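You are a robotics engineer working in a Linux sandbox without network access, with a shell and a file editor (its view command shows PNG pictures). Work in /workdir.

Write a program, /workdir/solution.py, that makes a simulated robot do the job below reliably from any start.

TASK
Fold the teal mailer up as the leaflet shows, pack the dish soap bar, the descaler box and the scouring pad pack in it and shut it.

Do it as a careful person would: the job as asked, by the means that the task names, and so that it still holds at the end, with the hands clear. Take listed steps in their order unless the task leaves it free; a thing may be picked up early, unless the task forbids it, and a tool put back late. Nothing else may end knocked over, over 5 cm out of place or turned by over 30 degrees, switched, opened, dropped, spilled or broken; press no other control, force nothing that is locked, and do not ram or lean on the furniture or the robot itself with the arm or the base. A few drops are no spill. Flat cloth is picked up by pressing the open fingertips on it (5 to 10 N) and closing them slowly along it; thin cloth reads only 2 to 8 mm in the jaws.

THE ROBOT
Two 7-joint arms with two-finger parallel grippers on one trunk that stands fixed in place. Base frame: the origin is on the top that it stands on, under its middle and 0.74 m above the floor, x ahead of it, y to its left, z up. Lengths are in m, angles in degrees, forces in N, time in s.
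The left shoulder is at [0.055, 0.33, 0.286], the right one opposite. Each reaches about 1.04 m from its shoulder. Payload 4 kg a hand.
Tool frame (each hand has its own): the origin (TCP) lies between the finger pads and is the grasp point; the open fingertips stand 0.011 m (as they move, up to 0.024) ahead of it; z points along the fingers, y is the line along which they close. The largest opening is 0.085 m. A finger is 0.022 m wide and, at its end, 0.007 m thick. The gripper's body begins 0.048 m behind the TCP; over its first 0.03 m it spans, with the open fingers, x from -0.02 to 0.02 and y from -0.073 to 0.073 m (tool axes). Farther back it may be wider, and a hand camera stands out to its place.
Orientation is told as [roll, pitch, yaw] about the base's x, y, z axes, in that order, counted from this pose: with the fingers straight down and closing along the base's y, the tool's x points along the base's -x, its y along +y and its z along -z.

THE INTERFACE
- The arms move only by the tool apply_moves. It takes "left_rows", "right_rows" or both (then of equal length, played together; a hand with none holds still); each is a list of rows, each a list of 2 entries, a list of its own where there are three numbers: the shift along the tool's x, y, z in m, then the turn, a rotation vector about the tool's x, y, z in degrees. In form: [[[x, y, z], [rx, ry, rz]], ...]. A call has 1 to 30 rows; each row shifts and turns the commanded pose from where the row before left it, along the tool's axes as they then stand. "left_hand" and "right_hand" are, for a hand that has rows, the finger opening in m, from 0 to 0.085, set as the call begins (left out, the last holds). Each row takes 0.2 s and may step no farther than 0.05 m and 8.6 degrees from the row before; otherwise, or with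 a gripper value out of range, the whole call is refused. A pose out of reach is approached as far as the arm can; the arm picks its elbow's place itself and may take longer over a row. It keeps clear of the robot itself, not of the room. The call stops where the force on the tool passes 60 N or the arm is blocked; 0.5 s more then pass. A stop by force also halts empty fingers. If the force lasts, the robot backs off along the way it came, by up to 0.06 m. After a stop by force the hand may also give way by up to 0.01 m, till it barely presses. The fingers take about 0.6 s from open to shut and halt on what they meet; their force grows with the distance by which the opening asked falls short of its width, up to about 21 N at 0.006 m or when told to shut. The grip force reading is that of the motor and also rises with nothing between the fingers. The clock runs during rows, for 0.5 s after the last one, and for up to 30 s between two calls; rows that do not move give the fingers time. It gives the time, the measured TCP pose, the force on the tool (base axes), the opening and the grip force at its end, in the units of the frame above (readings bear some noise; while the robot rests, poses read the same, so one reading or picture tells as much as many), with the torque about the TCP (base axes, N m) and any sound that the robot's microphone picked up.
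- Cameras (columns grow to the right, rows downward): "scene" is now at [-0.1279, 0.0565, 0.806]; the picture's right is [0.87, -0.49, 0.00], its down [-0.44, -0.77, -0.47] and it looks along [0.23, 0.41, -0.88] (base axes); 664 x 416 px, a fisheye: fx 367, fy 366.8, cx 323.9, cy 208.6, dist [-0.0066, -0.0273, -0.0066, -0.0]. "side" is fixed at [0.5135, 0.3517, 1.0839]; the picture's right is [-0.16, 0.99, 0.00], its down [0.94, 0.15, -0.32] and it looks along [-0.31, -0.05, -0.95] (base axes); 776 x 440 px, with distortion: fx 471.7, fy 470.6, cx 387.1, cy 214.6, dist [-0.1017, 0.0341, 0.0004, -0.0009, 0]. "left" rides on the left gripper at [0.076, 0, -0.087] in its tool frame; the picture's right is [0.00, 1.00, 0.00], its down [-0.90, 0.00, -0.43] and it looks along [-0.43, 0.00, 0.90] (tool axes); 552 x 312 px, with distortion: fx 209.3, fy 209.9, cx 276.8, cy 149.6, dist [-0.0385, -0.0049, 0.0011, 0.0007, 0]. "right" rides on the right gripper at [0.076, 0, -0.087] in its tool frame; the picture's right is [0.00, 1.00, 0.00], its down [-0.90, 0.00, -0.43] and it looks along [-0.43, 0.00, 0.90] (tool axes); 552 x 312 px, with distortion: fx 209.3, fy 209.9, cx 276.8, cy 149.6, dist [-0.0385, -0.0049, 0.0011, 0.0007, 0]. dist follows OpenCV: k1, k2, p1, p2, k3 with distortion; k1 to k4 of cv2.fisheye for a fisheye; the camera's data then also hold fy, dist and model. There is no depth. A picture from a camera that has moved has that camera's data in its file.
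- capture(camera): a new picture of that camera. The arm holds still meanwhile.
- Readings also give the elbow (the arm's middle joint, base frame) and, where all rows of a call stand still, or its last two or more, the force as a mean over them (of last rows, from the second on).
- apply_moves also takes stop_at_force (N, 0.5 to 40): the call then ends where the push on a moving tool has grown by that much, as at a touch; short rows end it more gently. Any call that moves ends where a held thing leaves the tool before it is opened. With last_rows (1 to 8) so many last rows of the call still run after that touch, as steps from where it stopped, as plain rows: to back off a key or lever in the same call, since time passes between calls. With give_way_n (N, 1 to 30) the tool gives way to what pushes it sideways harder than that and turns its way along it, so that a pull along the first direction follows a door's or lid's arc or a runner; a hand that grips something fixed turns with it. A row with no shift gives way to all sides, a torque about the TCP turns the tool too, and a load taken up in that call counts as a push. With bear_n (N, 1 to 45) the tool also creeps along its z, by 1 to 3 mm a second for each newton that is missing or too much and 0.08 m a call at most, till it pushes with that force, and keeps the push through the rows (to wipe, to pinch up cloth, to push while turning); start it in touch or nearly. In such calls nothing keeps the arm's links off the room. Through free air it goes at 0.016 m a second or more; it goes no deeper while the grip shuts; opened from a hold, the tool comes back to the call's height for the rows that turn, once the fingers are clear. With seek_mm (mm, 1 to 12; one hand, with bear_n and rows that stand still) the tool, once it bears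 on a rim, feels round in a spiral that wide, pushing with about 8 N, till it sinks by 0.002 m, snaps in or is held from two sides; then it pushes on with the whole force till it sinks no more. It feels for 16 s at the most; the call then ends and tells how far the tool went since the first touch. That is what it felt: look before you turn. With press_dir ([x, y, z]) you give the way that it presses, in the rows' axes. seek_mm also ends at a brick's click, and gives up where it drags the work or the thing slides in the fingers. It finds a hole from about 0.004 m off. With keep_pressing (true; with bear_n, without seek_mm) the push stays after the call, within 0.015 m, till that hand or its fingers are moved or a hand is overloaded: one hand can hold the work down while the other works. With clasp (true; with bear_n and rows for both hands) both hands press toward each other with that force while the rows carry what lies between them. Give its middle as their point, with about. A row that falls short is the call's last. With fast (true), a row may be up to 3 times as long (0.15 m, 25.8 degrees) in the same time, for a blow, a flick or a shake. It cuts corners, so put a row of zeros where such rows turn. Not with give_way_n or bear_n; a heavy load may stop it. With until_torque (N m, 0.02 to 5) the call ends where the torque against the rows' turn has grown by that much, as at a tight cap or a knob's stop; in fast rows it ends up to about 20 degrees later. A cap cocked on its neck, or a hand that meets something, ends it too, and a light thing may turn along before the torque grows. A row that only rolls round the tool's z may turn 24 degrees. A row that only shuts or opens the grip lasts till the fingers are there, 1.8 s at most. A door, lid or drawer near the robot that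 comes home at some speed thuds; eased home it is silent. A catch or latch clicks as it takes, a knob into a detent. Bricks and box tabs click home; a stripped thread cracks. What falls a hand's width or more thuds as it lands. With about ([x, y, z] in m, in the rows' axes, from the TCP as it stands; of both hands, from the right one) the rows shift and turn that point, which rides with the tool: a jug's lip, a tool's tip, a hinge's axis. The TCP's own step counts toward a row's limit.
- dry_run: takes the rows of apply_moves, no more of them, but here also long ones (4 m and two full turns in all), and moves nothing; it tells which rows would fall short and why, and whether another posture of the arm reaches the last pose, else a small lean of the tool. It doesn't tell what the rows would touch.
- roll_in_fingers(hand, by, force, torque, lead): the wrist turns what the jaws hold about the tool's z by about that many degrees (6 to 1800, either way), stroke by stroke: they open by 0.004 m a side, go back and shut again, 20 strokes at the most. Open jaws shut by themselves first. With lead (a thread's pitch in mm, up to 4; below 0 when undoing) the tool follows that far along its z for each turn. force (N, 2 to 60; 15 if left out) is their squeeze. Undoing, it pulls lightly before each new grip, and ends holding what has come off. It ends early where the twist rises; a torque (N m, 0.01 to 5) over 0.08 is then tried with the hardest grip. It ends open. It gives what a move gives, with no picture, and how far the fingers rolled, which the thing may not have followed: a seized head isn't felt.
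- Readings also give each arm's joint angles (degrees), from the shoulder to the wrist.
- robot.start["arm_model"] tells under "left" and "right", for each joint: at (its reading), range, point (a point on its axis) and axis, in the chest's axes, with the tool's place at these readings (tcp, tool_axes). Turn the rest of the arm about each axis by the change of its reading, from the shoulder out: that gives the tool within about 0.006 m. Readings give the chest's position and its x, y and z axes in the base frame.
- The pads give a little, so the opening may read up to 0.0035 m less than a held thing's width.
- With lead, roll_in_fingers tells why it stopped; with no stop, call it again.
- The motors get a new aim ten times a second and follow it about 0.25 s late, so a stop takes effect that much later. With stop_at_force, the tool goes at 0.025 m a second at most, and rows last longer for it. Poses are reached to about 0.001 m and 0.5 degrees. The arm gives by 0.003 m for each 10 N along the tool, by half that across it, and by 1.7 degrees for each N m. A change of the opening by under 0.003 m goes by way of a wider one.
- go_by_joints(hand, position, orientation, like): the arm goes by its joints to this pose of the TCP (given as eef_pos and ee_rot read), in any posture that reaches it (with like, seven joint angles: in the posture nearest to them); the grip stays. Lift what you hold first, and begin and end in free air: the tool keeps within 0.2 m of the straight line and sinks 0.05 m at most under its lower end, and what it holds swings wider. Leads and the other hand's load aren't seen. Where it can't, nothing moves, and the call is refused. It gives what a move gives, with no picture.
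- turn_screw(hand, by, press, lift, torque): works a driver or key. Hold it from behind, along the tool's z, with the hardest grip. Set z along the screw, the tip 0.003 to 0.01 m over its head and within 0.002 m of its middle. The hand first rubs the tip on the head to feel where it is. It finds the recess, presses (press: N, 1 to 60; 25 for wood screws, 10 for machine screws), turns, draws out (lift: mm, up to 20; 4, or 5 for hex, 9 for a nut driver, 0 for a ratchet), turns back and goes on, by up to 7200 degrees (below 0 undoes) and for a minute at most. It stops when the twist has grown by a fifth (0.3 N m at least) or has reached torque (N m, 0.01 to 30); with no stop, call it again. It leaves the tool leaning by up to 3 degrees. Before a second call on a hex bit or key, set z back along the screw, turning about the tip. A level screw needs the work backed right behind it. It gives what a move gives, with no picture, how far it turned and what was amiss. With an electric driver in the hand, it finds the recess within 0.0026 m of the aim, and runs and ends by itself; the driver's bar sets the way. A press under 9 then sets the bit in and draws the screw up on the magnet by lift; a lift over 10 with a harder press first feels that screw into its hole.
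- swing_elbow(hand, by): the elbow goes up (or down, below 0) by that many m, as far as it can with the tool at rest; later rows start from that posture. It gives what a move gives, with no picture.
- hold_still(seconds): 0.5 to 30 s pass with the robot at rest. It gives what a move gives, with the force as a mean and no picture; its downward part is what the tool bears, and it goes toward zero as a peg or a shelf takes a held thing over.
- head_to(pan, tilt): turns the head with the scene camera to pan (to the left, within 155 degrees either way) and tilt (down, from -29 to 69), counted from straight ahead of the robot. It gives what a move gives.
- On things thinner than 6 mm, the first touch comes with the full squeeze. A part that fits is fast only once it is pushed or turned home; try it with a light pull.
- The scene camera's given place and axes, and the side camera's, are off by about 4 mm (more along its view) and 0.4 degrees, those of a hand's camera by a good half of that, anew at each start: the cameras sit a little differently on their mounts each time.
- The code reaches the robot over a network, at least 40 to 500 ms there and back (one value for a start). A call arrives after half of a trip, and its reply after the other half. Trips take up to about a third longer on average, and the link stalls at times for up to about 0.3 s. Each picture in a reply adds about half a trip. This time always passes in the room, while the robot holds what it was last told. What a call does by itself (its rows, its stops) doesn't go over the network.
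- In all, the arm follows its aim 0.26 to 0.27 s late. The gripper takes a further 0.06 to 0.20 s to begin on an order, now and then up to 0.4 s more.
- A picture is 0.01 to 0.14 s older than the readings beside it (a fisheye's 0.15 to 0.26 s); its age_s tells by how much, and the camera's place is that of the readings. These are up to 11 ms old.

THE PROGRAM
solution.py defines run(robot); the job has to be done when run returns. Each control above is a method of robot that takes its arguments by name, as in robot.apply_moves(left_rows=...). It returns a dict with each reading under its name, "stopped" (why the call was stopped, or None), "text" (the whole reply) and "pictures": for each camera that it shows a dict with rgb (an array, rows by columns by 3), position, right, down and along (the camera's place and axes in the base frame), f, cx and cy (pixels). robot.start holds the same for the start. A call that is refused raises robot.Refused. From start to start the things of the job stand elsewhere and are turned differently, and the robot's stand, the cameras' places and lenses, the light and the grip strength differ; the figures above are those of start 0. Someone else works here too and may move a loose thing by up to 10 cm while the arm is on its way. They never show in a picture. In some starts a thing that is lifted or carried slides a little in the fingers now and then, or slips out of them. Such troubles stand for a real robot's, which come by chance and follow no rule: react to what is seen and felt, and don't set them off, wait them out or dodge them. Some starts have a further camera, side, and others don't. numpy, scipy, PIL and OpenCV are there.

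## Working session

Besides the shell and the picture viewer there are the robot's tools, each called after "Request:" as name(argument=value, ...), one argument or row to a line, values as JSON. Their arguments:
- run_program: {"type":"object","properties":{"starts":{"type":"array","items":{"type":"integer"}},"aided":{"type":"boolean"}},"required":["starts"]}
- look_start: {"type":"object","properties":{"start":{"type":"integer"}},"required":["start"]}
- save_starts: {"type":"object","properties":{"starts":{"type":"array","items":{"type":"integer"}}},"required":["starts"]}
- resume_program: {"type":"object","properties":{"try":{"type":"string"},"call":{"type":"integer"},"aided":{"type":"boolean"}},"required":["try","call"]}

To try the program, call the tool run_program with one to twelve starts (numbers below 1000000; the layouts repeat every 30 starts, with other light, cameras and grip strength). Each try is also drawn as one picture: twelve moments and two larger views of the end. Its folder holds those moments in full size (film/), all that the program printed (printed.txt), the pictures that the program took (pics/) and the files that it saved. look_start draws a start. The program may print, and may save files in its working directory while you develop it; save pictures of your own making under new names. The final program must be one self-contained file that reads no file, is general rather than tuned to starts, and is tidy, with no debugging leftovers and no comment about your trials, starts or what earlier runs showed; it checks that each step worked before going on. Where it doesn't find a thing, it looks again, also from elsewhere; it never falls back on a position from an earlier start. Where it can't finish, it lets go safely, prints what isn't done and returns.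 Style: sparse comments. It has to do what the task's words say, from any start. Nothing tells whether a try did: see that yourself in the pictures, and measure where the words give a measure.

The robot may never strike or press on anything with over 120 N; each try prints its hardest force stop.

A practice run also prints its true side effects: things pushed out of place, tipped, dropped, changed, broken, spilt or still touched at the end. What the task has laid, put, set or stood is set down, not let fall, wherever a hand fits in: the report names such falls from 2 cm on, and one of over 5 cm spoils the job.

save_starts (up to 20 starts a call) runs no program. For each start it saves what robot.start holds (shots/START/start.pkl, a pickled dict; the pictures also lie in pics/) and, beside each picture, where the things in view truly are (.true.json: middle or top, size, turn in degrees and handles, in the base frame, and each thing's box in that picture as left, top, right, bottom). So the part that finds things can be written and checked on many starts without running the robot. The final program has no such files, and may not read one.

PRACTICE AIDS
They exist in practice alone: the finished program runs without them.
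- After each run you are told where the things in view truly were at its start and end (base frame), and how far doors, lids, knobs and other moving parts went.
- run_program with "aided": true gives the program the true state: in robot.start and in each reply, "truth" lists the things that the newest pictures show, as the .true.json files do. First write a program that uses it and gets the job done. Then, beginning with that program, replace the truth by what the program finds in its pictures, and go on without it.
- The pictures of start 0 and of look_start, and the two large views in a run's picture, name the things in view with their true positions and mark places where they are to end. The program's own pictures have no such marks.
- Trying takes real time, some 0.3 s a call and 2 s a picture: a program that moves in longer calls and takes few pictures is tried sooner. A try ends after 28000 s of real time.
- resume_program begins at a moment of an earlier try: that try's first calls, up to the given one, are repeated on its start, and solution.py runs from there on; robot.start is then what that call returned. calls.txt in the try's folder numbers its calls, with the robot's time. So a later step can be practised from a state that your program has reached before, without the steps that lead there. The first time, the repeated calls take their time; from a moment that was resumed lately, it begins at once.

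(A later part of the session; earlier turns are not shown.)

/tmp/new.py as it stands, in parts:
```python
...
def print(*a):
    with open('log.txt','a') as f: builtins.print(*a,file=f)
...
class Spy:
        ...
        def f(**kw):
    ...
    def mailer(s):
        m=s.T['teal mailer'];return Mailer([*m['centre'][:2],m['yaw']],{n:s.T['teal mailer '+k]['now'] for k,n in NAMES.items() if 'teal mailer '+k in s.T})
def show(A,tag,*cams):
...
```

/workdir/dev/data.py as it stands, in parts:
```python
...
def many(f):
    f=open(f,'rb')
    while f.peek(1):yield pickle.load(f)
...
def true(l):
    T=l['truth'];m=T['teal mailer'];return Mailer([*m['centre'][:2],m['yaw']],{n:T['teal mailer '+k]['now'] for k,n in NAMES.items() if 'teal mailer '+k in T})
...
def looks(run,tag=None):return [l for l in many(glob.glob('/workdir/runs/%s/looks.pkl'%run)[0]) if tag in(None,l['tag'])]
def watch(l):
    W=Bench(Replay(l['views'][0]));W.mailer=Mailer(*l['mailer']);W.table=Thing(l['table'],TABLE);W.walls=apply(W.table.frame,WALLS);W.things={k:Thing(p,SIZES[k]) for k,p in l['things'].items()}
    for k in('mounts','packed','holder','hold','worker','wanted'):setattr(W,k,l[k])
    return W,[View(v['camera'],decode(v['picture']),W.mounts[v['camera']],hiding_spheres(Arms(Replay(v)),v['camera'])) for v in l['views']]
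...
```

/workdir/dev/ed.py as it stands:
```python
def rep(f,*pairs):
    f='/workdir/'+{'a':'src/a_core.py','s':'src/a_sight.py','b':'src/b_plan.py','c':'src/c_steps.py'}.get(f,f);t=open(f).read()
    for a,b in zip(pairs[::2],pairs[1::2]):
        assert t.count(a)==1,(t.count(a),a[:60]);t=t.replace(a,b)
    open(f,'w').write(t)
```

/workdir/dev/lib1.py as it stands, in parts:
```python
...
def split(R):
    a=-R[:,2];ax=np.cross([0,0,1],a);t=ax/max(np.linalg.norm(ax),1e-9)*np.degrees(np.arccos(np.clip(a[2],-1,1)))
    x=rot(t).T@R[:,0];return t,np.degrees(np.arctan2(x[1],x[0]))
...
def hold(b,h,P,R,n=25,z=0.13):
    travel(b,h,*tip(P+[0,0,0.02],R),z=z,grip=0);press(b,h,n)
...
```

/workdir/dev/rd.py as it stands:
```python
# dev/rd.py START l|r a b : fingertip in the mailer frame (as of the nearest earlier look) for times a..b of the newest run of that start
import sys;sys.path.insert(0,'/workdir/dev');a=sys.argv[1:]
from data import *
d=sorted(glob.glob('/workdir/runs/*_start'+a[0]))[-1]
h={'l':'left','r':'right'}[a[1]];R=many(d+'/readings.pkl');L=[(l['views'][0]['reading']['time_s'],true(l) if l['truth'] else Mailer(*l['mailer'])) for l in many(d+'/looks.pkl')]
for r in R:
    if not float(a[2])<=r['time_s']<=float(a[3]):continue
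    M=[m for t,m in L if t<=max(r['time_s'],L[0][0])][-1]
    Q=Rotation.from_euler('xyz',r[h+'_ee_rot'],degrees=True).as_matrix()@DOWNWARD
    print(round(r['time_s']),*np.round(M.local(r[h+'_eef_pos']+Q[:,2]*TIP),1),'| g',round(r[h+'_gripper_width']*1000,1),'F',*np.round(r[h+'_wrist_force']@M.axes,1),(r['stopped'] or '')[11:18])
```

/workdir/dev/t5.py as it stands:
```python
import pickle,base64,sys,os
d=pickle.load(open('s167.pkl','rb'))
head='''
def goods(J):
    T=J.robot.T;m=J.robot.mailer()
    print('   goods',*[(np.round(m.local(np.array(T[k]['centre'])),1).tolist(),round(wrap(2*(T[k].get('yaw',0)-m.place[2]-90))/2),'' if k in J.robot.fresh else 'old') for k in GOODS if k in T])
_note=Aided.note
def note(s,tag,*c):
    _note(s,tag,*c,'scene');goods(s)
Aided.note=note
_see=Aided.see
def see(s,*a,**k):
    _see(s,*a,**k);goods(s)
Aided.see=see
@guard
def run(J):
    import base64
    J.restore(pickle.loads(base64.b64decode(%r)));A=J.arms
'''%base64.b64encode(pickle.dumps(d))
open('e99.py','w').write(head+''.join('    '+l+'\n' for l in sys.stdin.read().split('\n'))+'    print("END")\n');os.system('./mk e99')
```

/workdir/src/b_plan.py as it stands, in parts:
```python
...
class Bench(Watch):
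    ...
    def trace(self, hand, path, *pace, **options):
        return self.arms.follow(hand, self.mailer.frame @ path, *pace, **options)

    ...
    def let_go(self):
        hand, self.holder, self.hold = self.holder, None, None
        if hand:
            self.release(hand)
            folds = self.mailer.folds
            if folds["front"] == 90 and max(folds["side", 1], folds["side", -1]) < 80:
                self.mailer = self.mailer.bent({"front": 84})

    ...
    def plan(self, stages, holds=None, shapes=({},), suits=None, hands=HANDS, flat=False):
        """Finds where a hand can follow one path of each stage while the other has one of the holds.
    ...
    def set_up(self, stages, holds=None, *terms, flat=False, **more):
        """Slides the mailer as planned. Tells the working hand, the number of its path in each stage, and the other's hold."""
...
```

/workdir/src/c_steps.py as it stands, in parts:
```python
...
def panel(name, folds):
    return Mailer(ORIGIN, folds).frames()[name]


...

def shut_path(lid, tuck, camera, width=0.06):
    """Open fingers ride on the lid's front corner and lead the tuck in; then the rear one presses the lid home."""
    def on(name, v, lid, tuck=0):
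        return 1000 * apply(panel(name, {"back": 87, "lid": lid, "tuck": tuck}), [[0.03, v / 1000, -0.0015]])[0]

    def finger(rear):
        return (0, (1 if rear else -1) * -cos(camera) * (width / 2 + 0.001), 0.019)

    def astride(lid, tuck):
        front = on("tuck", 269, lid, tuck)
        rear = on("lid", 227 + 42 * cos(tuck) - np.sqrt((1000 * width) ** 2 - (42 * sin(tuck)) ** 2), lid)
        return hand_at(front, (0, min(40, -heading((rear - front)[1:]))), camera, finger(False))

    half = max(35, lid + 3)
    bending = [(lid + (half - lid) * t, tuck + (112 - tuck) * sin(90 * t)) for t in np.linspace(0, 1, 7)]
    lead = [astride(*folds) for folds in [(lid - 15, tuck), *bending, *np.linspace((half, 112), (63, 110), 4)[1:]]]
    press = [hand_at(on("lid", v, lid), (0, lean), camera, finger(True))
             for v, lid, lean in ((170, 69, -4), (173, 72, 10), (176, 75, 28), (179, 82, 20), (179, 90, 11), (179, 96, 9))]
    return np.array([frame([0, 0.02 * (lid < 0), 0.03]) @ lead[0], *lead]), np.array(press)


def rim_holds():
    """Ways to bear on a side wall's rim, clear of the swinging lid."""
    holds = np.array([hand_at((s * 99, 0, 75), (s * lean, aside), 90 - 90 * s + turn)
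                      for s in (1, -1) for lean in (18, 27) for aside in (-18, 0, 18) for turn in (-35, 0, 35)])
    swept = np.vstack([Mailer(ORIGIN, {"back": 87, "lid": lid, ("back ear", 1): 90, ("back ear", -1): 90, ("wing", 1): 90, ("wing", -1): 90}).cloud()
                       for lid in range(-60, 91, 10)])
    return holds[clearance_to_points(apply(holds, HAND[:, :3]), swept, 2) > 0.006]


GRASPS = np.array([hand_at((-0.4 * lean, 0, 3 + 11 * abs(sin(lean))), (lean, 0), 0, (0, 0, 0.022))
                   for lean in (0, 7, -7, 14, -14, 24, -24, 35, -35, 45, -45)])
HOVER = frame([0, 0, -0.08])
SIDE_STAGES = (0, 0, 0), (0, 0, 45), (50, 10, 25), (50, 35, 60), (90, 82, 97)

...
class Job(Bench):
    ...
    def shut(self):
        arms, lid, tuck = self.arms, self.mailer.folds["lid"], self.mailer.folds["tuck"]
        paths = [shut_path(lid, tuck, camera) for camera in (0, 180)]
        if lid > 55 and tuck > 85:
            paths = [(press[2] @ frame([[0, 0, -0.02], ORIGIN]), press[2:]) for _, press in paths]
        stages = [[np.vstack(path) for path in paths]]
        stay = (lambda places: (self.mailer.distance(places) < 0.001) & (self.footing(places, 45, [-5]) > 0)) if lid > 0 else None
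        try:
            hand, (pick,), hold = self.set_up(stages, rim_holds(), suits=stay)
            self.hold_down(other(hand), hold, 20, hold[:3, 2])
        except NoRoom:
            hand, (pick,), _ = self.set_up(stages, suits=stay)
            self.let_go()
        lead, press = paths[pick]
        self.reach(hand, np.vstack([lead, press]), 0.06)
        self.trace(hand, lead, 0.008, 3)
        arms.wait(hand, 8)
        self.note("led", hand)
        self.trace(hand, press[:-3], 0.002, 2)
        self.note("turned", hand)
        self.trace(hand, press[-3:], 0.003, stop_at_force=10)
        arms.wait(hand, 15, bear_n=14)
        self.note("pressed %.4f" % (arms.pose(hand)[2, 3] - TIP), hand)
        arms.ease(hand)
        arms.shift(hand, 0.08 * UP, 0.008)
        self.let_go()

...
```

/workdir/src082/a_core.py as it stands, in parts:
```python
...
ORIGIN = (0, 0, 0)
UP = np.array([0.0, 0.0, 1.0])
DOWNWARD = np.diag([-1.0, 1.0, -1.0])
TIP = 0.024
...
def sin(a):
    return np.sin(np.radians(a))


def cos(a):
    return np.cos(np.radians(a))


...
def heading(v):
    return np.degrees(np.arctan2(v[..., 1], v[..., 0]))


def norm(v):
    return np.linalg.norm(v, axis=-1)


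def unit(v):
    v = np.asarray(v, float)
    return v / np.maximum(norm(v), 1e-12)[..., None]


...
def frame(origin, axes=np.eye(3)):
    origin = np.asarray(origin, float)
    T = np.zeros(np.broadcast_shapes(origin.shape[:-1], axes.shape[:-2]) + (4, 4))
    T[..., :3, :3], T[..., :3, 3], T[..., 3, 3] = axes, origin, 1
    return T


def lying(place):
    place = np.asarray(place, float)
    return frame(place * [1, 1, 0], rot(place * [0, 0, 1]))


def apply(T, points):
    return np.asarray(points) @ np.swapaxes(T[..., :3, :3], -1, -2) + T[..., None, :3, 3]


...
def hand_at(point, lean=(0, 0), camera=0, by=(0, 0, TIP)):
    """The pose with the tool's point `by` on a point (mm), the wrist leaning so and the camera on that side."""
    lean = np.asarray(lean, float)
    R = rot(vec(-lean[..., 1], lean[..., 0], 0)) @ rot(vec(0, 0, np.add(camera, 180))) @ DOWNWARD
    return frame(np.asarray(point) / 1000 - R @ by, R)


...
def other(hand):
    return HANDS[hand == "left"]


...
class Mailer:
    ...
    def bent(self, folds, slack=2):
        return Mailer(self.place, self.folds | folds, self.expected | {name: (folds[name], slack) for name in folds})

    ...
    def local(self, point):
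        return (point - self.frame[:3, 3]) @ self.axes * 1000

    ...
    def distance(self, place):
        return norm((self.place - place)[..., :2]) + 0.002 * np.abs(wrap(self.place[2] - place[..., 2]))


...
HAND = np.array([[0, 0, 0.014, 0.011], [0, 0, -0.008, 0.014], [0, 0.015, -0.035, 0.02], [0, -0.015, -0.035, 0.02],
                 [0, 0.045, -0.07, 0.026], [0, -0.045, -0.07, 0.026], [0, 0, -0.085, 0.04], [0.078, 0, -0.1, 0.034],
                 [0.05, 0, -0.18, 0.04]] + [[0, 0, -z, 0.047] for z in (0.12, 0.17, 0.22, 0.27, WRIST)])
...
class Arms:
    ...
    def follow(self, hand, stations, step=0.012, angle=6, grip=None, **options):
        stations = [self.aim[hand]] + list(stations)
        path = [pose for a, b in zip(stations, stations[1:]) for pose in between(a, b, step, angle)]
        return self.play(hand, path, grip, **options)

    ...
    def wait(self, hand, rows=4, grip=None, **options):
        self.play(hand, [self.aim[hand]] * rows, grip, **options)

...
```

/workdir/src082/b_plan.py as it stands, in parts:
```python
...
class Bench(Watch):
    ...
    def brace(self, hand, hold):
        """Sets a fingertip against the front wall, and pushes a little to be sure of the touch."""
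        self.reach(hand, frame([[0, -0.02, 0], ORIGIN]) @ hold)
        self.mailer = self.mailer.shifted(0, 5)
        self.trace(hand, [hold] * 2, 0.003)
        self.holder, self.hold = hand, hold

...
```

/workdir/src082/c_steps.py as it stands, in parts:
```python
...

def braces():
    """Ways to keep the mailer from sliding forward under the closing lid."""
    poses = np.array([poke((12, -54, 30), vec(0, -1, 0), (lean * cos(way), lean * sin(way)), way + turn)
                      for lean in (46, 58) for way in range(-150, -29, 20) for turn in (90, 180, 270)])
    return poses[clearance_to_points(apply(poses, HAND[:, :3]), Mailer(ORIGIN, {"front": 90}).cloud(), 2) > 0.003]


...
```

```bash
cd /workdir; d=$(ls -d runs/* | tail -1); echo $d; cut -c1-200 $d/log.txt
```

```text
runs/090_start167
 see slr 0.04 {ba=92 li=23 tu=77} e0,-0,-0 #3 t1358 L-0.6,-0.7,0.2 R1.0,-0.4,0.4 M305,-197,-146 fr=90 ba=91 li=25 tu=75 w+=94 s+=90 t+=84 i+=95 w-=93 s-=90 t-=84 i-=96
   goods ([3.1, 6.4, 12.0], 0, '') ([3.3, 1.4, 28.0], 0, '') ([0.3, 2.2, 44.0], 0, '')
== shutting the lid
set_up r 305 -197 214 [1] 0.028 (array([-110.,    0.,   96.]), array([-0.45, -0.  ]), 180) 1.6 s
  see slr 0.04 e-0,-0,0 #10 t1369 L-0.2,-0.1,0.0 R0.2,-0.0,0.1 M305,-197,-146 
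   goods ([3.1, 6.4, 12.0], 0, 'old') ([3.3, 1.4, 28.0], 0, 'old') ([0.3, 2.2, 44.0], 0, '')
  see slr 0.04 e-0,-0,-0 #18 t1379 L-5.3,-4.7,19.6 R-0.1,-0.1,0.1 M305,-198,-146 
   goods ([2.5, 5.5, 12.0], 0, 'old') ([2.8, 0.5, 28.0], 0, 'old') ([0.3, 2.2, 44.0], 0, '')
led #22 t1391 L-4.5,-3.4,19.3 R0.9,-1.8,1.2 M305,-198,-146 li=62 tu=115
   goods ([2.5, 5.5, 12.0], 0, 'old') ([2.8, 0.5, 28.0], 0, 'old') ([0.8, 3.0, 44.0], 0, '')
turned #24 t1396 L-3.6,-3.0,18.1 R0.3,3.2,2.4 M305,-199,-146 li=68 tu=106
   goods ([2.0, 4.7, 12.0], 0, 'old') ([2.2, -0.3, 28.0], 0, 'old') ([1.1, 1.7, 44.0], 0, '')
pressed 0.0714 #27 t1403 L-4.4,-2.9,18.8 R1.5,4.7,12.1 M304,-199,-146 li=92 tu=88
   goods ([1.1, 5.3, 12.0], 0, 'old') ([1.4, 0.3, 28.0], 0, 'old') ([0.3, 2.2, 44.0], 0, '')
 see slr 0.04 {ba=90 li=93 tu=87} e1,-1,0 #44 t1423 L0.0,0.1,-0.0 R0.1,0.3,0.3 M303,-199,-146 li=90 tu=90
   goods ([0.3, 5.8, 12.0], 0, 'old') ([0.6, 0.8, 28.0], 0, 'old') ([0.3, 2.2, 44.0], 0, 'old')
END
```

```bash
cd /workdir/dev; (cat r788.txt; echo "for i in range(2):J.robot.hold_still(seconds=30);J.note('held')"; echo "print(J.robot.mailer().folds['lid'])") | python3 t5.py
```

```text
(no output)
```

Request:
resume_program(
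  try="082_start167",
  call=726,
  aided=true,
)

```text
start 167: the program ran to its end; ended at 1517 s after 126 calls; force stops 0; side effects: none; picture: runs/091_start167/film.png
truly, at the start (base frame, m): teal mailer middle [0.307, -0.368, 0.002], turned 79.0 degrees; dish soap bar middle [0.266, 0.182, 0.009], turned -126.0 degrees; teal mailer inside top [0.303, -0.367, 0.003], turned 79.0 degrees; descaler box middle [0.149, 0.18, 0.008], turned -142.0 degrees; scouring pad pack middle [0.121, -0.036, 0.008], turned -91.0 degrees; teal mailer left front ear middle [0.372, -0.495, 0.002], turned to -0.0 degrees (shut 90.0, open 0.0); teal mailer left inner wall middle [0.268, -0.573, 0.002], turned to 0.0 degrees (shut 90.0, open 0.0); teal mailer left wall top middle [0.276, -0.535, 0.002], turned to 0.0 degrees (shut 90.0, open 0.0); teal mailer left outer wall middle [0.283, -0.496, 0.002], turned to -0.0 degrees (shut 90.0, open 0.0); union nut middle [0.36, 0.07, 0.013], turned 92.0 degrees; teal mailer front wall middle [0.395, -0.384, 0.002], turned to -0.0 degrees (shut 90.0, open 0.0); teal mailer right inner wall middle [0.346, -0.163, 0.002], turned to 0.0 degrees (shut 90.0, open 0.0); teal mailer left back ear middle [0.2, -0.463, 0.002], turned to 0.0 degrees (shut 90.0, open 0.0); teal mailer right wall top middle [0.339, -0.201, 0.002], turned to 0.0 degrees (shut 90.0, open 0.0); teal mailer right front ear middle [0.415, -0.273, 0.002], turned to -0.0 degrees (shut 90.0, open 0.0); teal mailer right outer wall middle [0.332, -0.24, 0.002], turned to -0.0 degrees (shut 90.0, open 0.0)
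truly, at the end (base frame, m): teal mailer middle [0.329, -0.323, 0.002], turned -22.0 degrees; dish soap bar middle [0.334, -0.317, 0.012], turned -112.0 degrees; scouring pad pack middle [0.328, -0.32, 0.044], turned -112.0 degrees; teal mailer lid middle [0.329, -0.323, 0.073], turned to 90.5 degrees (shut 90.0, open 0.0); teal mailer right wall top middle [0.412, -0.357, 0.075], turned to 84.2 degrees (shut 90.0, open 0.0); teal mailer back wall middle [0.348, -0.275, 0.038], turned to 91.0 degrees (shut 90.0, open 0.0); teal mailer left wall top middle [0.245, -0.289, 0.075], turned to 83.1 degrees (shut 90.0, open 0.0); teal mailer right lid wing middle [0.404, -0.351, 0.046], turned to 93.8 degrees (shut 90.0, open 0.0); teal mailer right inner wall middle [0.409, -0.355, 0.039], turned to 95.2 degrees (shut 90.0, open 0.0); teal mailer right outer wall middle [0.416, -0.358, 0.038], turned to 89.7 degrees (shut 90.0, open 0.0); teal mailer left lid wing middle [0.255, -0.291, 0.046], turned to 93.1 degrees (shut 90.0, open 0.0); teal mailer left inner wall middle [0.249, -0.29, 0.039], turned to 96.3 degrees (shut 90.0, open 0.0); teal mailer tuck flap middle [0.31, -0.369, 0.039], turned to 89.2 degrees (shut 90.0, open 0.0); teal mailer front wall middle [0.309, -0.372, 0.038], turned to 89.2 degrees (shut 90.0, open 0.0); teal mailer left outer wall middle [0.242, -0.287, 0.038], turned to 89.7 degrees (shut 90.0, open 0.0); union nut middle [0.36, 0.07, 0.013], turned 92.0 degrees
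truly, parts that move: teal mailer left front ear turns from 90 (shut) to 0 (open) degrees: -0 at the start, -0 to 90 on the way, 90 at the end; teal mailer left inner wall turns from 90 (shut) to 0 (open) degrees: 0 at the start, 0 to 96.3 on the way, 96.3 at the end; teal mailer left wall top turns from 90 (shut) to 0 (open) degrees: 0 at the start, 0 to 83.9 on the way, 83.1 at the end; teal mailer left outer wall turns from 90 (shut) to 0 (open) degrees: -0 at the start, -0 to 90.3 on the way, 89.7 at the end; teal mailer front wall turns from 90 (shut) to 0 (open) degrees: -0 at the start, -0 to 90.2 on the way, 89.2 at the end; teal mailer right inner wall turns from 90 (shut) to 0 (open) degrees: 0 at the start, 0 to 95.2 on the way, 95.2 at the end; teal mailer left back ear turns from 90 (shut) to 0 (open) degrees: 0 at the start, 0 to 90.1 on the way, 89.5 at the end; teal mailer right wall top turns from 90 (shut) to 0 (open) degrees: 0 at the start, 0 to 84.3 on the way, 84.2 at the end
```

```bash
cd /workdir; d=$(ls -d runs/* | tail -1); echo $d; grep -v goods $d/log.txt | cut -c1-200; grep goods $d/log.txt | tail -1; export OMP_NUM_THREADS=1 OPENBLAS_NUM_THREADS=1; dev/mk e30; timeout 560 dev/fk 4,9 14,28 "grep -A30 'shutting' | grep 'set_up\|DONE\|lid:' | cut -c1-140"
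```

```text
runs/091_start167
 see slr 0.06 {ba=91 li=-66 tu=70} e0,4,0 #3 t1246 L-0.9,0.0,0.2 R0.3,-1.1,0.4 M280,-321,-96 fr=90 ba=86 li=-57 tu=69 w+=94 s+=90 t+=84 i+=95 w-=93 s-=90 t-=84 i-=96
== shutting the lid
carry left 9 [  0.309  -0.297 336.339]
  see slr 0.03 e-0,5,0 #10 t1257 L-0.2,0.1,0.0 R0.1,-0.2,0.1 M280,-321,-96 
set_up r 309 -297 336 [0] 0.031 (array([-110.,    7.,   95.]), array([-0.45,  0.3 ]), 145) 33.3 s
  see slr 0.05 e1,4,0 #36 t1303 L0.2,0.1,0.1 R0.1,-0.2,-0.3 M310,-298,-24 fe+=90 be+=90 be-=89
  see slr 0.03 e1,4,2 #45 t1315 L-4.8,4.0,18.9 R0.2,0.1,0.1 M318,-305,-23 
led #50 t1334 L-5.4,4.0,18.9 R0.6,1.7,1.8 M318,-306,-22 li=60 tu=114 fe-=90
turned #52 t1339 L-7.2,4.8,18.7 R-1.1,6.3,21.9 M319,-310,-24 ba=91 li=45 tu=110
pressed 0.0875 #55 t1346 L-5.7,3.1,18.4 R-0.2,-1.7,13.9 M320,-312,-24 li=63 tu=112
   >> stopped in row 2 (right hand): the held thing left the tool; the commanded pose is now the measured one
   >> stopped in row 3 (right hand): the held thing left the tool; the commanded pose is now the measured one
 see sr 0.04 {ba=94 li=17 tu=82} e0,-4,-2 #73 t1372 L0.2,0.2,0.0 R-0.2,-0.2,-0.2 M328,-315,-23 li=24 tu=75
set_up r 327 -319 335 [0] 0.049 (array([-106.,    7.,   97.]), array([-0.3,  0.3]), -177) 2.1 s
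  see slr 0.05 e1,1,-1 #86 t1393 L-0.2,0.1,0.2 R-0.2,-0.1,0.3 M328,-315,-23 
  see slr 0.03 e-0,1,-0 #95 t1405 L-3.7,5.5,18.9 R-0.0,-0.2,-0.1 M329,-321,-22 
led #99 t1417 L-3.1,4.6,18.6 R0.2,-1.8,1.3 M329,-321,-22 li=63 tu=114
turned #101 t1422 L-3.0,4.6,19.4 R-0.4,2.3,3.0 M329,-322,-22 li=66 tu=107
pressed 0.0717 #104 t1429 L-2.4,3.8,19.3 R-2.8,4.5,12.2 M329,-323,-22 li=92 tu=88
 see sr 0.04 {ba=98 li=92 tu=87} e0,-1,-1 #122 t1454 L0.0,-0.1,-0.0 R-0.1,0.0,-0.2 M329,-323,-22 li=90
held #124 t1454 L0.0,-0.1,-0.0 R-0.1,0.0,-0.2 M329,-323,-22 
held #126 t1454 L0.0,-0.1,-0.0 R-0.1,0.0,-0.2 M329,-323,-22 
90.5
END
   goods ([2.4, 7.4, 12.0], 0, '') ([-14.4, 16.8, 28.0], -1, 'old') ([-2.1, 2.4, 44.0], 0, '')
4 set_up r 244 -87 631 [1] 0.018 (array([-110.,    7.,   95.]), array([-0.45,  0.3 ]), 145) 1.4 s
DONE 0.0
9 set_up r 342 46 184 [1] 0.044 (array([110.,   0.,  96.]), array([ 0.45, -0.  ]), -38) 3.1 s
DONE 0.0
184.9 s
14 set_up r 297 -7 247 [1] 0.033 (array([-110.,    0.,   96.]), array([-0.45, -0.  ]), 180) 2.6 s
DONE 0.0
28 set_up r 289 -142 258 [1] 0.011 (array([-110.,    0.,   96.]), array([-0.45, -0.  ]), 180) 3.1 s
DONE 0.0
194.1 s
```

```bash
cd /workdir/dev; python3 rd.py 167 r 1315 1350; ls ../runs/091*/pics/*.png | sed 's/.*\///;s/.png//' | sort -n | sed -n 8,20p | tr '\n' ' '; python3 - <<'E'
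import cv2,glob,numpy as np
F=sorted(glob.glob('/workdir/runs/091*/pics/*.png'),key=lambda f:int(f.split('/')[-1].split('_')[0]))[9:15];print([f[-13:] for f in F])
I=[cv2.resize(np.uint8(255*(cv2.imread(f)/255)**.6),(690,390)) for f in F];cv2.imwrite('../a.png',np.vstack([np.hstack(I[i:i+2]) for i in(0,2,4)]))
E
```

```text
1315 17.1 161.7 270.0 | g 0.0 F 0.6 0.2 -0.4 
1320 23.8 215.3 130.5 | g 60.4 F 0.0 0.8 -0.2 
1326 29.6 51.5 146.2 | g 60.5 F 0.7 -0.3 1.4 
1331 30.4 -4.8 85.8 | g 61.8 F 0.1 2.2 2.8 
1334 30.6 -5.1 85.8 | g 61.8 F 1.3 0.8 1.5 
1339 32.9 -10.5 108.7 | g 62.2 F -0.9 6.3 21.9 
1342 32.9 -20.2 87.1 | g 72.1 F 0.4 0.1 -0.4 row 13 
1346 34.4 -19.2 87.6 | g 62.8 F -0.6 -1.7 14.9 
1348 34.6 -17.5 92.2 | g 61.8 F 1.4 1.5 3.8 row 2 (
1349 34.8 -20.4 95.0 | g 60.6 F 2.7 -1.2 2.5 
1350 33.5 -21.8 102.6 | g 60.0 F 2.0 -1.0 2.8 row 3 (
823_scene 824_left 825_right 832_scene 833_left 834_right 839_right 841_right 844_right 856_right 861_scene 862_right 873_scene ['825_right.png', '832_scene.png', '/833_left.png', '834_right.png', '839_right.png', '841_right.png']
```

View /workdir/a.png

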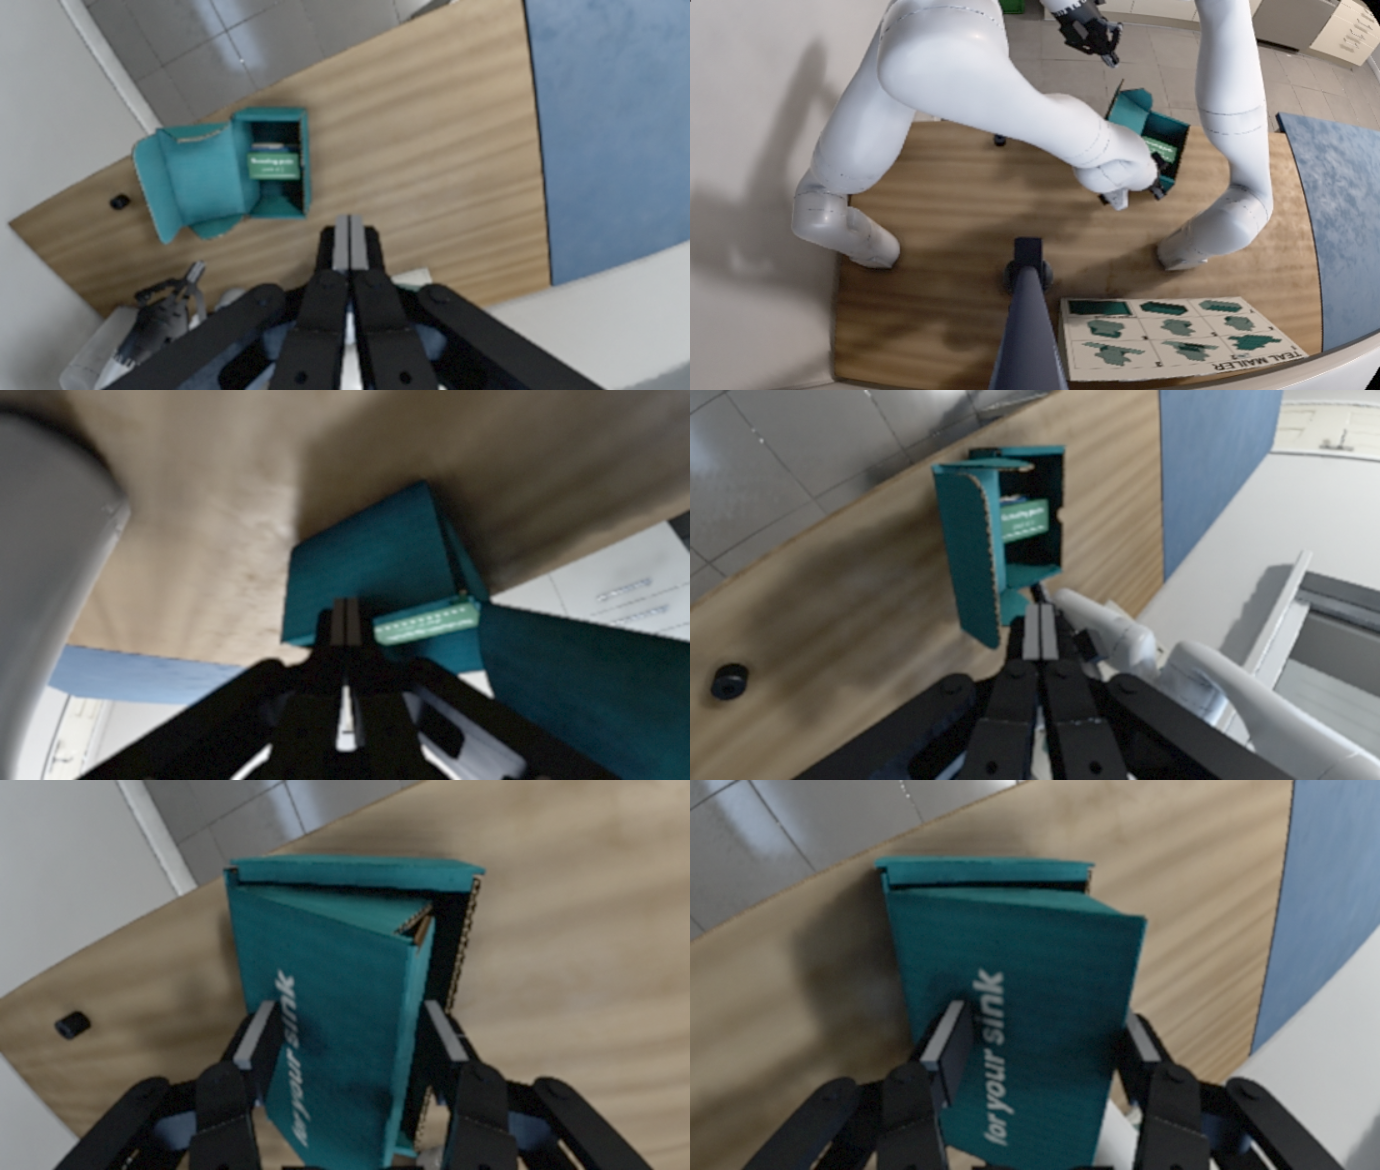

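```bash
cd /workdir/dev; export OMP_NUM_THREADS=1 OPENBLAS_NUM_THREADS=1; for d in ../runs/079*; do grep -A12 "== shut" $d/log.txt | grep "^  see" | grep -o " e[-0-9,]*" | tr '\n' ' '; echo -n "|"; done; echo; python3 - <<'E'
from ed import rep
t=open('../src/c_steps.py').read()
old=t[t.index('def shut_path('):t.index('def rim_holds')]
rep('c',old,'''def shut_path(lid, tuck, camera):
    """Open fingers ride on the lid's front corner and lead the tuck in; then the rear one presses the lid home."""
    def on(name, v, lid, tuck=0):
        return 1000 * apply(panel(name, {"back": 87, "lid": lid, "tuck": tuck}), [[0.03, v / 1000, -0.0015]])[0]

    def finger(rear, width):
        return (0, (1 if rear else -1) * -cos(camera) * (width / 2 + 0.001), 0.034 - width / 4)

    def astride(lid, tuck):
        front = on("tuck", 269, lid, tuck)
        rear = on("lid", 227 + 42 * cos(tuck) - np.sqrt((1000 * SPANS[0]) ** 2 - (42 * sin(tuck)) ** 2), lid)
        return hand_at(front, (0, min(40, -heading((rear - front)[1:]))), camera, finger(False, SPANS[0]))

    def behind(v, lid, lean, width=SPANS[2]):
        return hand_at(on("lid", v, lid), (0, lean), camera, finger(True, width))

    half = max(35, lid + 3)
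    bending = [(lid + (half - lid) * t, tuck + (112 - tuck) * sin(90 * t)) for t in np.linspace(0, 1, 7)]
    lead = [astride(*folds) for folds in [(lid - 15, tuck), *bending, *np.linspace((half, 112), (63, 110), 4)[1:]]]
    press = [behind(169, 67, -9, SPANS[1]), behind(172, 69, -2), behind(176, 74, 22), behind(179, 82, 17), behind(179, 90, 11), behind(179, 96, 9)]
    return np.array([frame([0, 0.02 * (lid < 0), 0.03]) @ lead[0], *lead]), np.array(press)


''',
'SIDE_STAGES = ','SPANS = 0.06, 0.066, 0.072\nSIDE_STAGES = ',
'''        if lid > 55 and tuck > 85:
            paths = [(press[2] @ frame([[0, 0, -0.02], ORIGIN]), press[2:]) for _, press in paths]
''','''        if lid > 55 and tuck > 85:
            paths = [(press[[2]] @ frame([0, 0, -0.03]), press[[2, 2, 2, 3, 4, 5]]) for _, press in paths]
''',
'20, hold[:3, 2])','20, unit(2 * hold[:3, 2] - UP))',
'np.vstack([lead, press]), 0.06)','np.vstack([lead, press]), SPANS[0])',
'''        self.trace(hand, press[:-3], 0.002, 2)
        self.note("turned", hand)
        self.trace(hand, press[-3:], 0.003, stop_at_force=10)
''','''        for pose, grip in zip(press, (None, *SPANS[1:])):  # the fingers widen, or they would clamp the corner and lift it
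            self.trace(hand, [pose], 0.002, 3, grip)
            self.note("turned", hand)
        self.trace(hand, press[3:], 0.003, stop_at_force=10)
''')
E
python3 t5.py < r788.txt
```

```text
 e0,4,-0  e-1,1,0  e-4,1,-0 | e0,5,-0  e-0,-1,0  e-2,1,0 | e-1,3,0  e-3,2,-1  e-2,1,-1 | e2,-1,0  e-4,1,-0  e-4,1,-0 | e-2,4,-0  e-1,1,0  e1,1,0 | e-0,0,-1  e-2,2,-0  e-3,1,-0 | e-1,0,-1  e1,3,1  e-2,2,1 | e-1,2,-0  e-1,-2,0  e-1,1,0 | e-2,3,-0  e-2,2,-0  e-2,1,-0 | e1,-2,-0  e-2,3,-0  e-3,1,-1 | e-2,2,0  e-1,0,-0  e-1,2,-0 | e-0,0,1  e1,1,0  e0,1,0 |
```

Request:
resume_program(
  try="082_start167",
  call=726,
  aided=true,
)

```text
start 167: the program ran to its end; ended at 1370 s after 75 calls; force stops 0; side effects: none; picture: runs/092_start167/film.png
truly, at the start (base frame, m): teal mailer middle [0.307, -0.368, 0.002], turned 79.0 degrees; dish soap bar middle [0.266, 0.182, 0.009], turned -126.0 degrees; teal mailer inside top [0.303, -0.367, 0.003], turned 79.0 degrees; descaler box middle [0.149, 0.18, 0.008], turned -142.0 degrees; scouring pad pack middle [0.121, -0.036, 0.008], turned -91.0 degrees; teal mailer left front ear middle [0.372, -0.495, 0.002], turned to -0.0 degrees (shut 90.0, open 0.0); teal mailer left inner wall middle [0.268, -0.573, 0.002], turned to 0.0 degrees (shut 90.0, open 0.0); teal mailer left wall top middle [0.276, -0.535, 0.002], turned to 0.0 degrees (shut 90.0, open 0.0); teal mailer left outer wall middle [0.283, -0.496, 0.002], turned to -0.0 degrees (shut 90.0, open 0.0); union nut middle [0.36, 0.07, 0.013], turned 92.0 degrees; teal mailer front wall middle [0.395, -0.384, 0.002], turned to -0.0 degrees (shut 90.0, open 0.0); teal mailer right inner wall middle [0.346, -0.163, 0.002], turned to 0.0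 degrees (shut 90.0, open 0.0); teal mailer left back ear middle [0.2, -0.463, 0.002], turned to 0.0 degrees (shut 90.0, open 0.0); teal mailer right wall top middle [0.339, -0.201, 0.002], turned to 0.0 degrees (shut 90.0, open 0.0); teal mailer right front ear middle [0.415, -0.273, 0.002], turned to -0.0 degrees (shut 90.0, open 0.0); teal mailer right outer wall middle [0.332, -0.24, 0.002], turned to -0.0 degrees (shut 90.0, open 0.0)
truly, at the end (base frame, m): teal mailer middle [0.32, -0.324, 0.002], turned -25.0 degrees; dish soap bar middle [0.326, -0.318, 0.012], turned -114.0 degrees; scouring pad pack middle [0.32, -0.32, 0.044], turned -115.0 degrees; teal mailer lid middle [0.32, -0.323, 0.073], turned to 90.5 degrees (shut 90.0, open 0.0); teal mailer right wall top middle [0.401, -0.362, 0.075], turned to 84.2 degrees (shut 90.0, open 0.0); teal mailer back wall middle [0.342, -0.276, 0.038], turned to 90.9 degrees (shut 90.0, open 0.0); teal mailer left wall top middle [0.238, -0.286, 0.075], turned to 82.2 degrees (shut 90.0, open 0.0); teal mailer right lid wing middle [0.393, -0.356, 0.046], turned to 93.8 degrees (shut 90.0, open 0.0); teal mailer right inner wall middle [0.398, -0.36, 0.039], turned to 95.2 degrees (shut 90.0, open 0.0); teal mailer left lid wing middle [0.247, -0.288, 0.046], turned to 93.1 degrees (shut 90.0, open 0.0); teal mailer left back ear middle [0.25, -0.26, 0.036], turned to 89.5 degrees (shut 90.0, open 0.0); teal mailer right outer wall middle [0.404, -0.363, 0.038], turned to 89.7 degrees (shut 90.0, open 0.0); teal mailer left inner wall middle [0.241, -0.287, 0.04], turned to 97.2 degrees (shut 90.0, open 0.0); teal mailer left outer wall middle [0.235, -0.284, 0.038], turned to 89.7 degrees (shut 90.0, open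 0.0); teal mailer tuck flap middle [0.299, -0.369, 0.039], turned to 89.1 degrees (shut 90.0, open 0.0); teal mailer front wall middle [0.297, -0.372, 0.038], turned to 88.2 degrees (shut 90.0, open 0.0)
truly, parts that move: teal mailer left front ear turns from 90 (shut) to 0 (open) degrees: -0 at the start, -0 to 90.1 on the way, 90.1 at the end; teal mailer left inner wall turns from 90 (shut) to 0 (open) degrees: 0 at the start, 0 to 97.2 on the way, 97.2 at the end; teal mailer left wall top turns from 90 (shut) to 0 (open) degrees: 0 at the start, 0 to 83.9 on the way, 82.2 at the end; teal mailer left outer wall turns from 90 (shut) to 0 (open) degrees: -0 at the start, -0 to 90.3 on the way, 89.7 at the end; teal mailer front wall turns from 90 (shut) to 0 (open) degrees: -0 at the start, -0 to 90.2 on the way, 88.2 at the end; teal mailer right inner wall turns from 90 (shut) to 0 (open) degrees: 0 at the start, 0 to 95.2 on the way, 95.2 at the end; teal mailer left back ear turns from 90 (shut) to 0 (open) degrees: 0 at the start, 0 to 90.1 on the way, 89.5 at the end; teal mailer right wall top turns from 90 (shut) to 0 (open) degrees: 0 at the start, 0 to 84.3 on the way, 84.2 at the end
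```

```bash
cd /workdir; d=$(ls -d runs/* | tail -1); echo $d; grep -v goods $d/log.txt | cut -c1-200; grep goods $d/log.txt | tail -1
```

```text
runs/092_start167
 see slr 0.06 {ba=92 li=-67 tu=70} e-0,4,0 #3 t1246 L-0.9,0.0,0.2 R0.3,-1.1,0.4 M280,-321,-96 fr=90 ba=86 li=-57 tu=69 w+=94 s+=90 t+=84 i+=95 w-=93 s-=90 t-=84 i-=96
== shutting the lid
carry left 9 [  0.309  -0.296 336.083]
  see slr 0.03 e-1,5,0 #10 t1258 L-0.2,0.1,0.0 R-0.2,-0.1,0.1 M280,-321,-96 
set_up r 309 -296 336 [0] 0.03 (array([-110.,    7.,   95.]), array([-0.45,  0.3 ]), 145) 33.6 s
  see slr 0.05 e1,2,0 #36 t1303 L0.2,0.1,0.1 R0.2,-0.2,0.0 M310,-296,-24 fe+=90 be+=90 be-=89
  see slr 0.03 e1,4,1 #45 t1315 L-5.1,3.8,18.8 R0.1,-0.2,0.1 M316,-302,-23 
led #50 t1333 L-4.8,3.3,17.9 R-1.1,0.2,2.8 M316,-302,-23 li=60 tu=114 fe-=90
turned #52 t1335 L-1.4,-1.1,12.2 R0.3,2.4,6.5 M317,-304,-23 
turned #54 t1336 L-2.3,0.0,1.5 R2.0,2.5,4.1 M322,-310,-23 ba=89 tu=107
turned #56 t1339 L-0.4,-0.3,0.0 R-1.3,1.6,3.9 M323,-313,-24 li=63 t-=82
pressed 0.0577 #59 t1346 L0.1,-0.1,0.0 R-0.8,2.9,9.5 M320,-324,-25 ba=91 li=92 tu=88
   >> stopped in row 1 (right hand): the held thing left the tool; the commanded pose is now the measured one
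 see sr 0.03 {ba=96 li=92 tu=87} e1,-1,-1 #75 t1370 L0.0,0.2,0.1 R0.2,-0.1,-0.2 M320,-324,-25 fr=88 li=90
END
   goods ([2.9, 8.0, 12.0], 1, '') ([-11.0, 23.6, 28.0], 3, 'old') ([-1.7, 3.6, 44.0], 0, '')
```

```bash
cd /workdir/dev; cat > t6.py <<'E'
from data import *
for run,a,b in(('090',1369,1408),('091',1303,1352),('091',1393,1433),('092',1303,1352)):
    d=glob.glob('/workdir/runs/%s*'%run)[0];M=None;last=None
    L=[l for l in many(d+'/looks.pkl') if l['views'][0]['reading']['time_s']<a+1];M=true(L[-1]);print(run)
    for r in many(d+'/readings.pkl'):
        if a+1<r['time_s']<b:
            Q=Rotation.from_euler('xyz',r['left_ee_rot'],degrees=True).as_matrix()@DOWNWARD;p=M.local(r['left_eef_pos']+Q[:,2]*TIP)
            if last is None or norm(p-last)>.5:print(round(r['time_s']),np.round(p,1),np.round(r['left_wrist_force']@M.axes,1),r['left_gripper_width']);last=p
E
python3 t6.py
```

```text
090
1372 [-102.8   -0.1   82.4] [0.1 0.  0. ] 0.0
1374 [-95.9   0.6  73.2] [-5.5 -4.6 19. ] 0.0
1389 [-95.5   1.3  72.9] [-4.1 -4.  18.9] 0.0
1404 [-95.2   1.7  72.9] [-3.9 -2.9 18. ] 0.0
1408 [-92.5   0.7  74. ] [-1.7  0.9  5.8] 0.0
091
1306 [-101.1    6.2   81.2] [-1.3 -0.6  0.9] 0.0
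1308 [-89.   -4.6  70.7] [-4.8  5.1 17.2] 0.0
1320 [-88.9  -5.1  70.5] [-4.   3.7 18.9] 0.0
1331 [-88.6  -5.8  70.2] [-5.3  5.1 18.4] 0.0
1339 [-88.1  -6.9  68.7] [-7.2  4.8 18.7] 0.0
1346 [-87.   -7.7  68.6] [-5.3  2.9 18.5] 0.0
1348 [-86.3  -8.4  67.7] [-3.6  0.6 16. ] 0.0
1349 [-85.8  -8.1  47.2] [-4.9  0.6  3.9] 0.0
1350 [-82.3  -6.8  45.4] [-0.9  0.6  0.2] 0.0
091
1396 [-101.8    4.5   81.7] [-0.5  0.4  0. ] 0.0
1398 [-92.4  -4.5  74.8] [-3.3  5.7 17. ] 0.0
1405 [-92.2  -5.   74.7] [-3.8  5.6 18.6] 0.0
1422 [-91.6  -6.   74.3] [-3.1  4.5 19.4] 0.0
092
1306 [-99.4   2.9  82.1] [0.5 0.2 0.1] 0.0
1308 [-91.9  -4.3  70.6] [-5.9  5.1 18.9] 0.0
1319 [-91.8  -4.9  70.4] [-4.9  3.9 18.4] 0.0
1326 [-91.5  -5.5  70.2] [-4.4  3.5 18.2] 0.0
1335 [-91.6  -6.2  69.8] [-1.3 -1.1 12.2] 0.0
1336 [-87.9  -5.5  44.1] [-2.3 -0.   1.5] 0.0
1339 [-87.1  -5.2  44. ] [-0.4 -0.3  0. ] 0.0
1352 [-150.3  140.1   87.8] [ 0.4  0.6 -0.4] 0.0
```

```bash
cd /workdir/dev; export OMP_NUM_THREADS=1 OPENBLAS_NUM_THREADS=1; cp ../src082/b_plan.py ../src/b_plan.py; python3 - <<'E'
from ed import rep
o=open('../src082/c_steps.py').read();braces=o[o.index('def braces():'):o.index('GRASPS = ')]
t=open('../src/c_steps.py').read()
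rep('c',t[t.index('def rim_holds'):t.index('GRASPS = ')],braces+'''def rim_holds():
    """Ways to hold the mailer down by a side wall: a lid that already leans forward would push it back, off a brace."""
    poses = np.array([hand_at((s * 96, -10, 76), (s * 13, aside), 90 - 90 * s + turn)
                      for s in (1, -1) for aside in (-24, -12, 0, 12, 24) for turn in (-24, -12, 0, 12, 24)])
    beside_lid = np.abs(apply(poses, HAND[2:, :3])[..., 0]) - HAND[2:, 3]
    return poses[beside_lid.min(-1) > 0.079]


''',
t[t.index('        try:\n            hand, (pick,), hold = self.set_up(stages, rim'):t.index('        except NoRoom:\n            hand, (pick,), _ = self.set_up(stages, suits=stay)')],
'''        holds, steady = (rim_holds(), self.hold_down) if lid > 0 else (braces(), self.brace)
        try:
            hand, (pick,), hold = self.set_up(stages, holds, suits=stay)
            self.let_go()
            steady(other(hand), hold)
''')
E
python3 - <<'E'
from data import *
H=rim_holds();print(len(H));print(np.round([[*h[:2,2],heading(h[:,0])] for h in H[:len(H)//2]],2).tolist())
# is a retry plan possible where first attempts took place?
for d in sorted(glob.glob('/workdir/runs/079*')):
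    l=[l for l in many(d+'/looks.pkl') if l['doing'].startswith('shut')][-1];W,_=watch(l);W.__class__=Job;W.failed=[];W.holder=W.hold=None
    W.mailer=W.mailer.bent({'lid':25,'tuck':75,'back':90});P=[[np.vstack(shut_path(25,75,c)) for c in(0,180)]]
    p=W.plan(P,H,suits=lambda x:W.mailer.distance(x)<.001);print(d[-3:],round(min(p.cost,9999)),p.hand,end=' | ')
E
python3 t5.py < r788.txt; diff ../src082/c_steps.py ../src/c_steps.py | grep -c '^[<>]'
```

```text
30
[[-0.22, 0.4, -8.7], [-0.22, 0.4, 2.74], [-0.22, 0.4, 13.75], [-0.22, 0.21, -10.77], [-0.22, 0.21, 1.39], [-0.22, 0.21, 13.3], [-0.22, 0.0, -12.31], [-0.22, 0.0, -0.0], [-0.22, 0.0, 12.31], [-0.22, -0.21, -13.3], [-0.22, -0.21, -1.39], [-0.22, -0.21, 10.77], [-0.22, -0.4, -13.75], [-0.22, -0.4, -2.74], [-0.22, -0.4, 8.7]]
114 51 right | 121 1 right | 128 52 right | 129 39 right | 131 2 right | 133 39 right | 136 34 right | 140 7 right | 142 39 right | 145 52 right | 146 2 right | 149 15 right | 41
```

```bash
cd /workdir/dev; (cat <<'E'
if 1320<A.reading['time_s']<1335:
    show(A,'now','scene');h='right';A.asked[h]=.06
    lead,press=shut_path(-55,70,180);F=lying(np.array([*(A.pose(h)@np.linalg.inv(lead[-1]))[:2,3],-143.9]));A.aim[h]=F@lead[-1]
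    for pose,grip in zip(press,(None,*SPANS[1:])):A.follow(h,[F@pose],.002,3,grip);J.note('turned',h)
    A.follow(h,F@press[3:],.003,stop_at_force=10);A.wait(h,15,bear_n=14);return J.note('pressed',h)
E
cat r788.txt) | python3 t5.py
```

```text
(no output)
```

Request:
resume_program(
  try="082_start167",
  call=769,
  aided=true,
)

```text
start 167: the program ran to its end; ended at 1341 s after 10 calls; force stops 0; side effects: sink parcel front is still touched; sink parcel lid is still touched; picture: runs/093_start167/film.png
truly, at the start (base frame, m): teal mailer middle [0.307, -0.368, 0.002], turned 79.0 degrees; dish soap bar middle [0.266, 0.182, 0.009], turned -126.0 degrees; teal mailer inside top [0.303, -0.367, 0.003], turned 79.0 degrees; descaler box middle [0.149, 0.18, 0.008], turned -142.0 degrees; scouring pad pack middle [0.121, -0.036, 0.008], turned -91.0 degrees; teal mailer left front ear middle [0.372, -0.495, 0.002], turned to -0.0 degrees (shut 90.0, open 0.0); teal mailer left inner wall middle [0.268, -0.573, 0.002], turned to 0.0 degrees (shut 90.0, open 0.0); teal mailer left wall top middle [0.276, -0.535, 0.002], turned to 0.0 degrees (shut 90.0, open 0.0); teal mailer left outer wall middle [0.283, -0.496, 0.002], turned to -0.0 degrees (shut 90.0, open 0.0); union nut middle [0.36, 0.07, 0.013], turned 92.0 degrees; teal mailer front wall middle [0.395, -0.384, 0.002], turned to -0.0 degrees (shut 90.0, open 0.0); teal mailer right inner wall middle [0.346, -0.163, 0.002], turned to 0.0 degrees (shut 90.0, open 0.0); teal mailer left back ear middle [0.2, -0.463, 0.002], turned to 0.0 degrees (shut 90.0, open 0.0); teal mailer right wall top middle [0.339, -0.201, 0.002], turned to 0.0 degrees (shut 90.0, open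 0.0); teal mailer right front ear middle [0.415, -0.273, 0.002], turned to -0.0 degrees (shut 90.0, open 0.0); teal mailer right outer wall middle [0.332, -0.24, 0.002], turned to -0.0 degrees (shut 90.0, open 0.0)
truly, at the end (base frame, m): teal mailer middle [0.305, -0.198, 0.002], turned -145.0 degrees; teal mailer front wall middle [0.275, -0.154, 0.038], turned to 89.2 degrees (shut 90.0, open 0.0); teal mailer tuck flap middle [0.277, -0.157, 0.037], turned to 88.1 degrees (shut 90.0, open 0.0); teal mailer lid middle [0.305, -0.198, 0.072], turned to 91.6 degrees (shut 90.0, open 0.0); teal mailer right wall top middle [0.232, -0.25, 0.075], turned to 84.2 degrees (shut 90.0, open 0.0); teal mailer right inner wall middle [0.235, -0.247, 0.039], turned to 95.2 degrees (shut 90.0, open 0.0); teal mailer right outer wall middle [0.229, -0.251, 0.038], turned to 89.7 degrees (shut 90.0, open 0.0); teal mailer back wall middle [0.335, -0.24, 0.038], turned to 91.1 degrees (shut 90.0, open 0.0); teal mailer left lid wing middle [0.372, -0.153, 0.045], turned to 93.2 degrees (shut 90.0, open 0.0); teal mailer left inner wall middle [0.376, -0.148, 0.039], turned to 95.7 degrees (shut 90.0, open 0.0); teal mailer left outer wall middle [0.382, -0.144, 0.038], turned to 89.7 degrees (shut 90.0, open 0.0); teal mailer left wall top middle [0.379, -0.146, 0.075], turned to 83.7 degrees (shut 90.0, open 0.0); union nut middle [0.36, 0.07, 0.013], turned 92.0 degrees; mailer leaflet middle [-0.152, -0.271, 0.133], turned 87.0 degrees
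truly, parts that move: teal mailer left front ear turns from 90 (shut) to 0 (open) degrees: -0 at the start, -0 to 89.5 on the way, 89.5 at the end; teal mailer left inner wall turns from 90 (shut) to 0 (open) degrees: 0 at the start, 0 to 95.7 on the way, 95.7 at the end; teal mailer left wall top turns from 90 (shut) to 0 (open) degrees: 0 at the start, 0 to 83.8 on the way, 83.7 at the end; teal mailer left outer wall turns from 90 (shut) to 0 (open) degrees: -0 at the start, -0 to 89.7 on the way, 89.7 at the end; teal mailer front wall turns from 90 (shut) to 0 (open) degrees: -0 at the start, -0 to 90.3 on the way, 89.2 at the end; teal mailer right inner wall turns from 90 (shut) to 0 (open) degrees: 0 at the start, 0 to 95.2 on the way, 95.2 at the end; teal mailer left back ear turns from 90 (shut) to 0 (open) degrees: 0 at the start, 0 to 0 on the way, 0 at the end; teal mailer right wall top turns from 90 (shut) to 0 (open) degrees: 0 at the start, 0 to 84.3 on the way, 84.2 at the end
```

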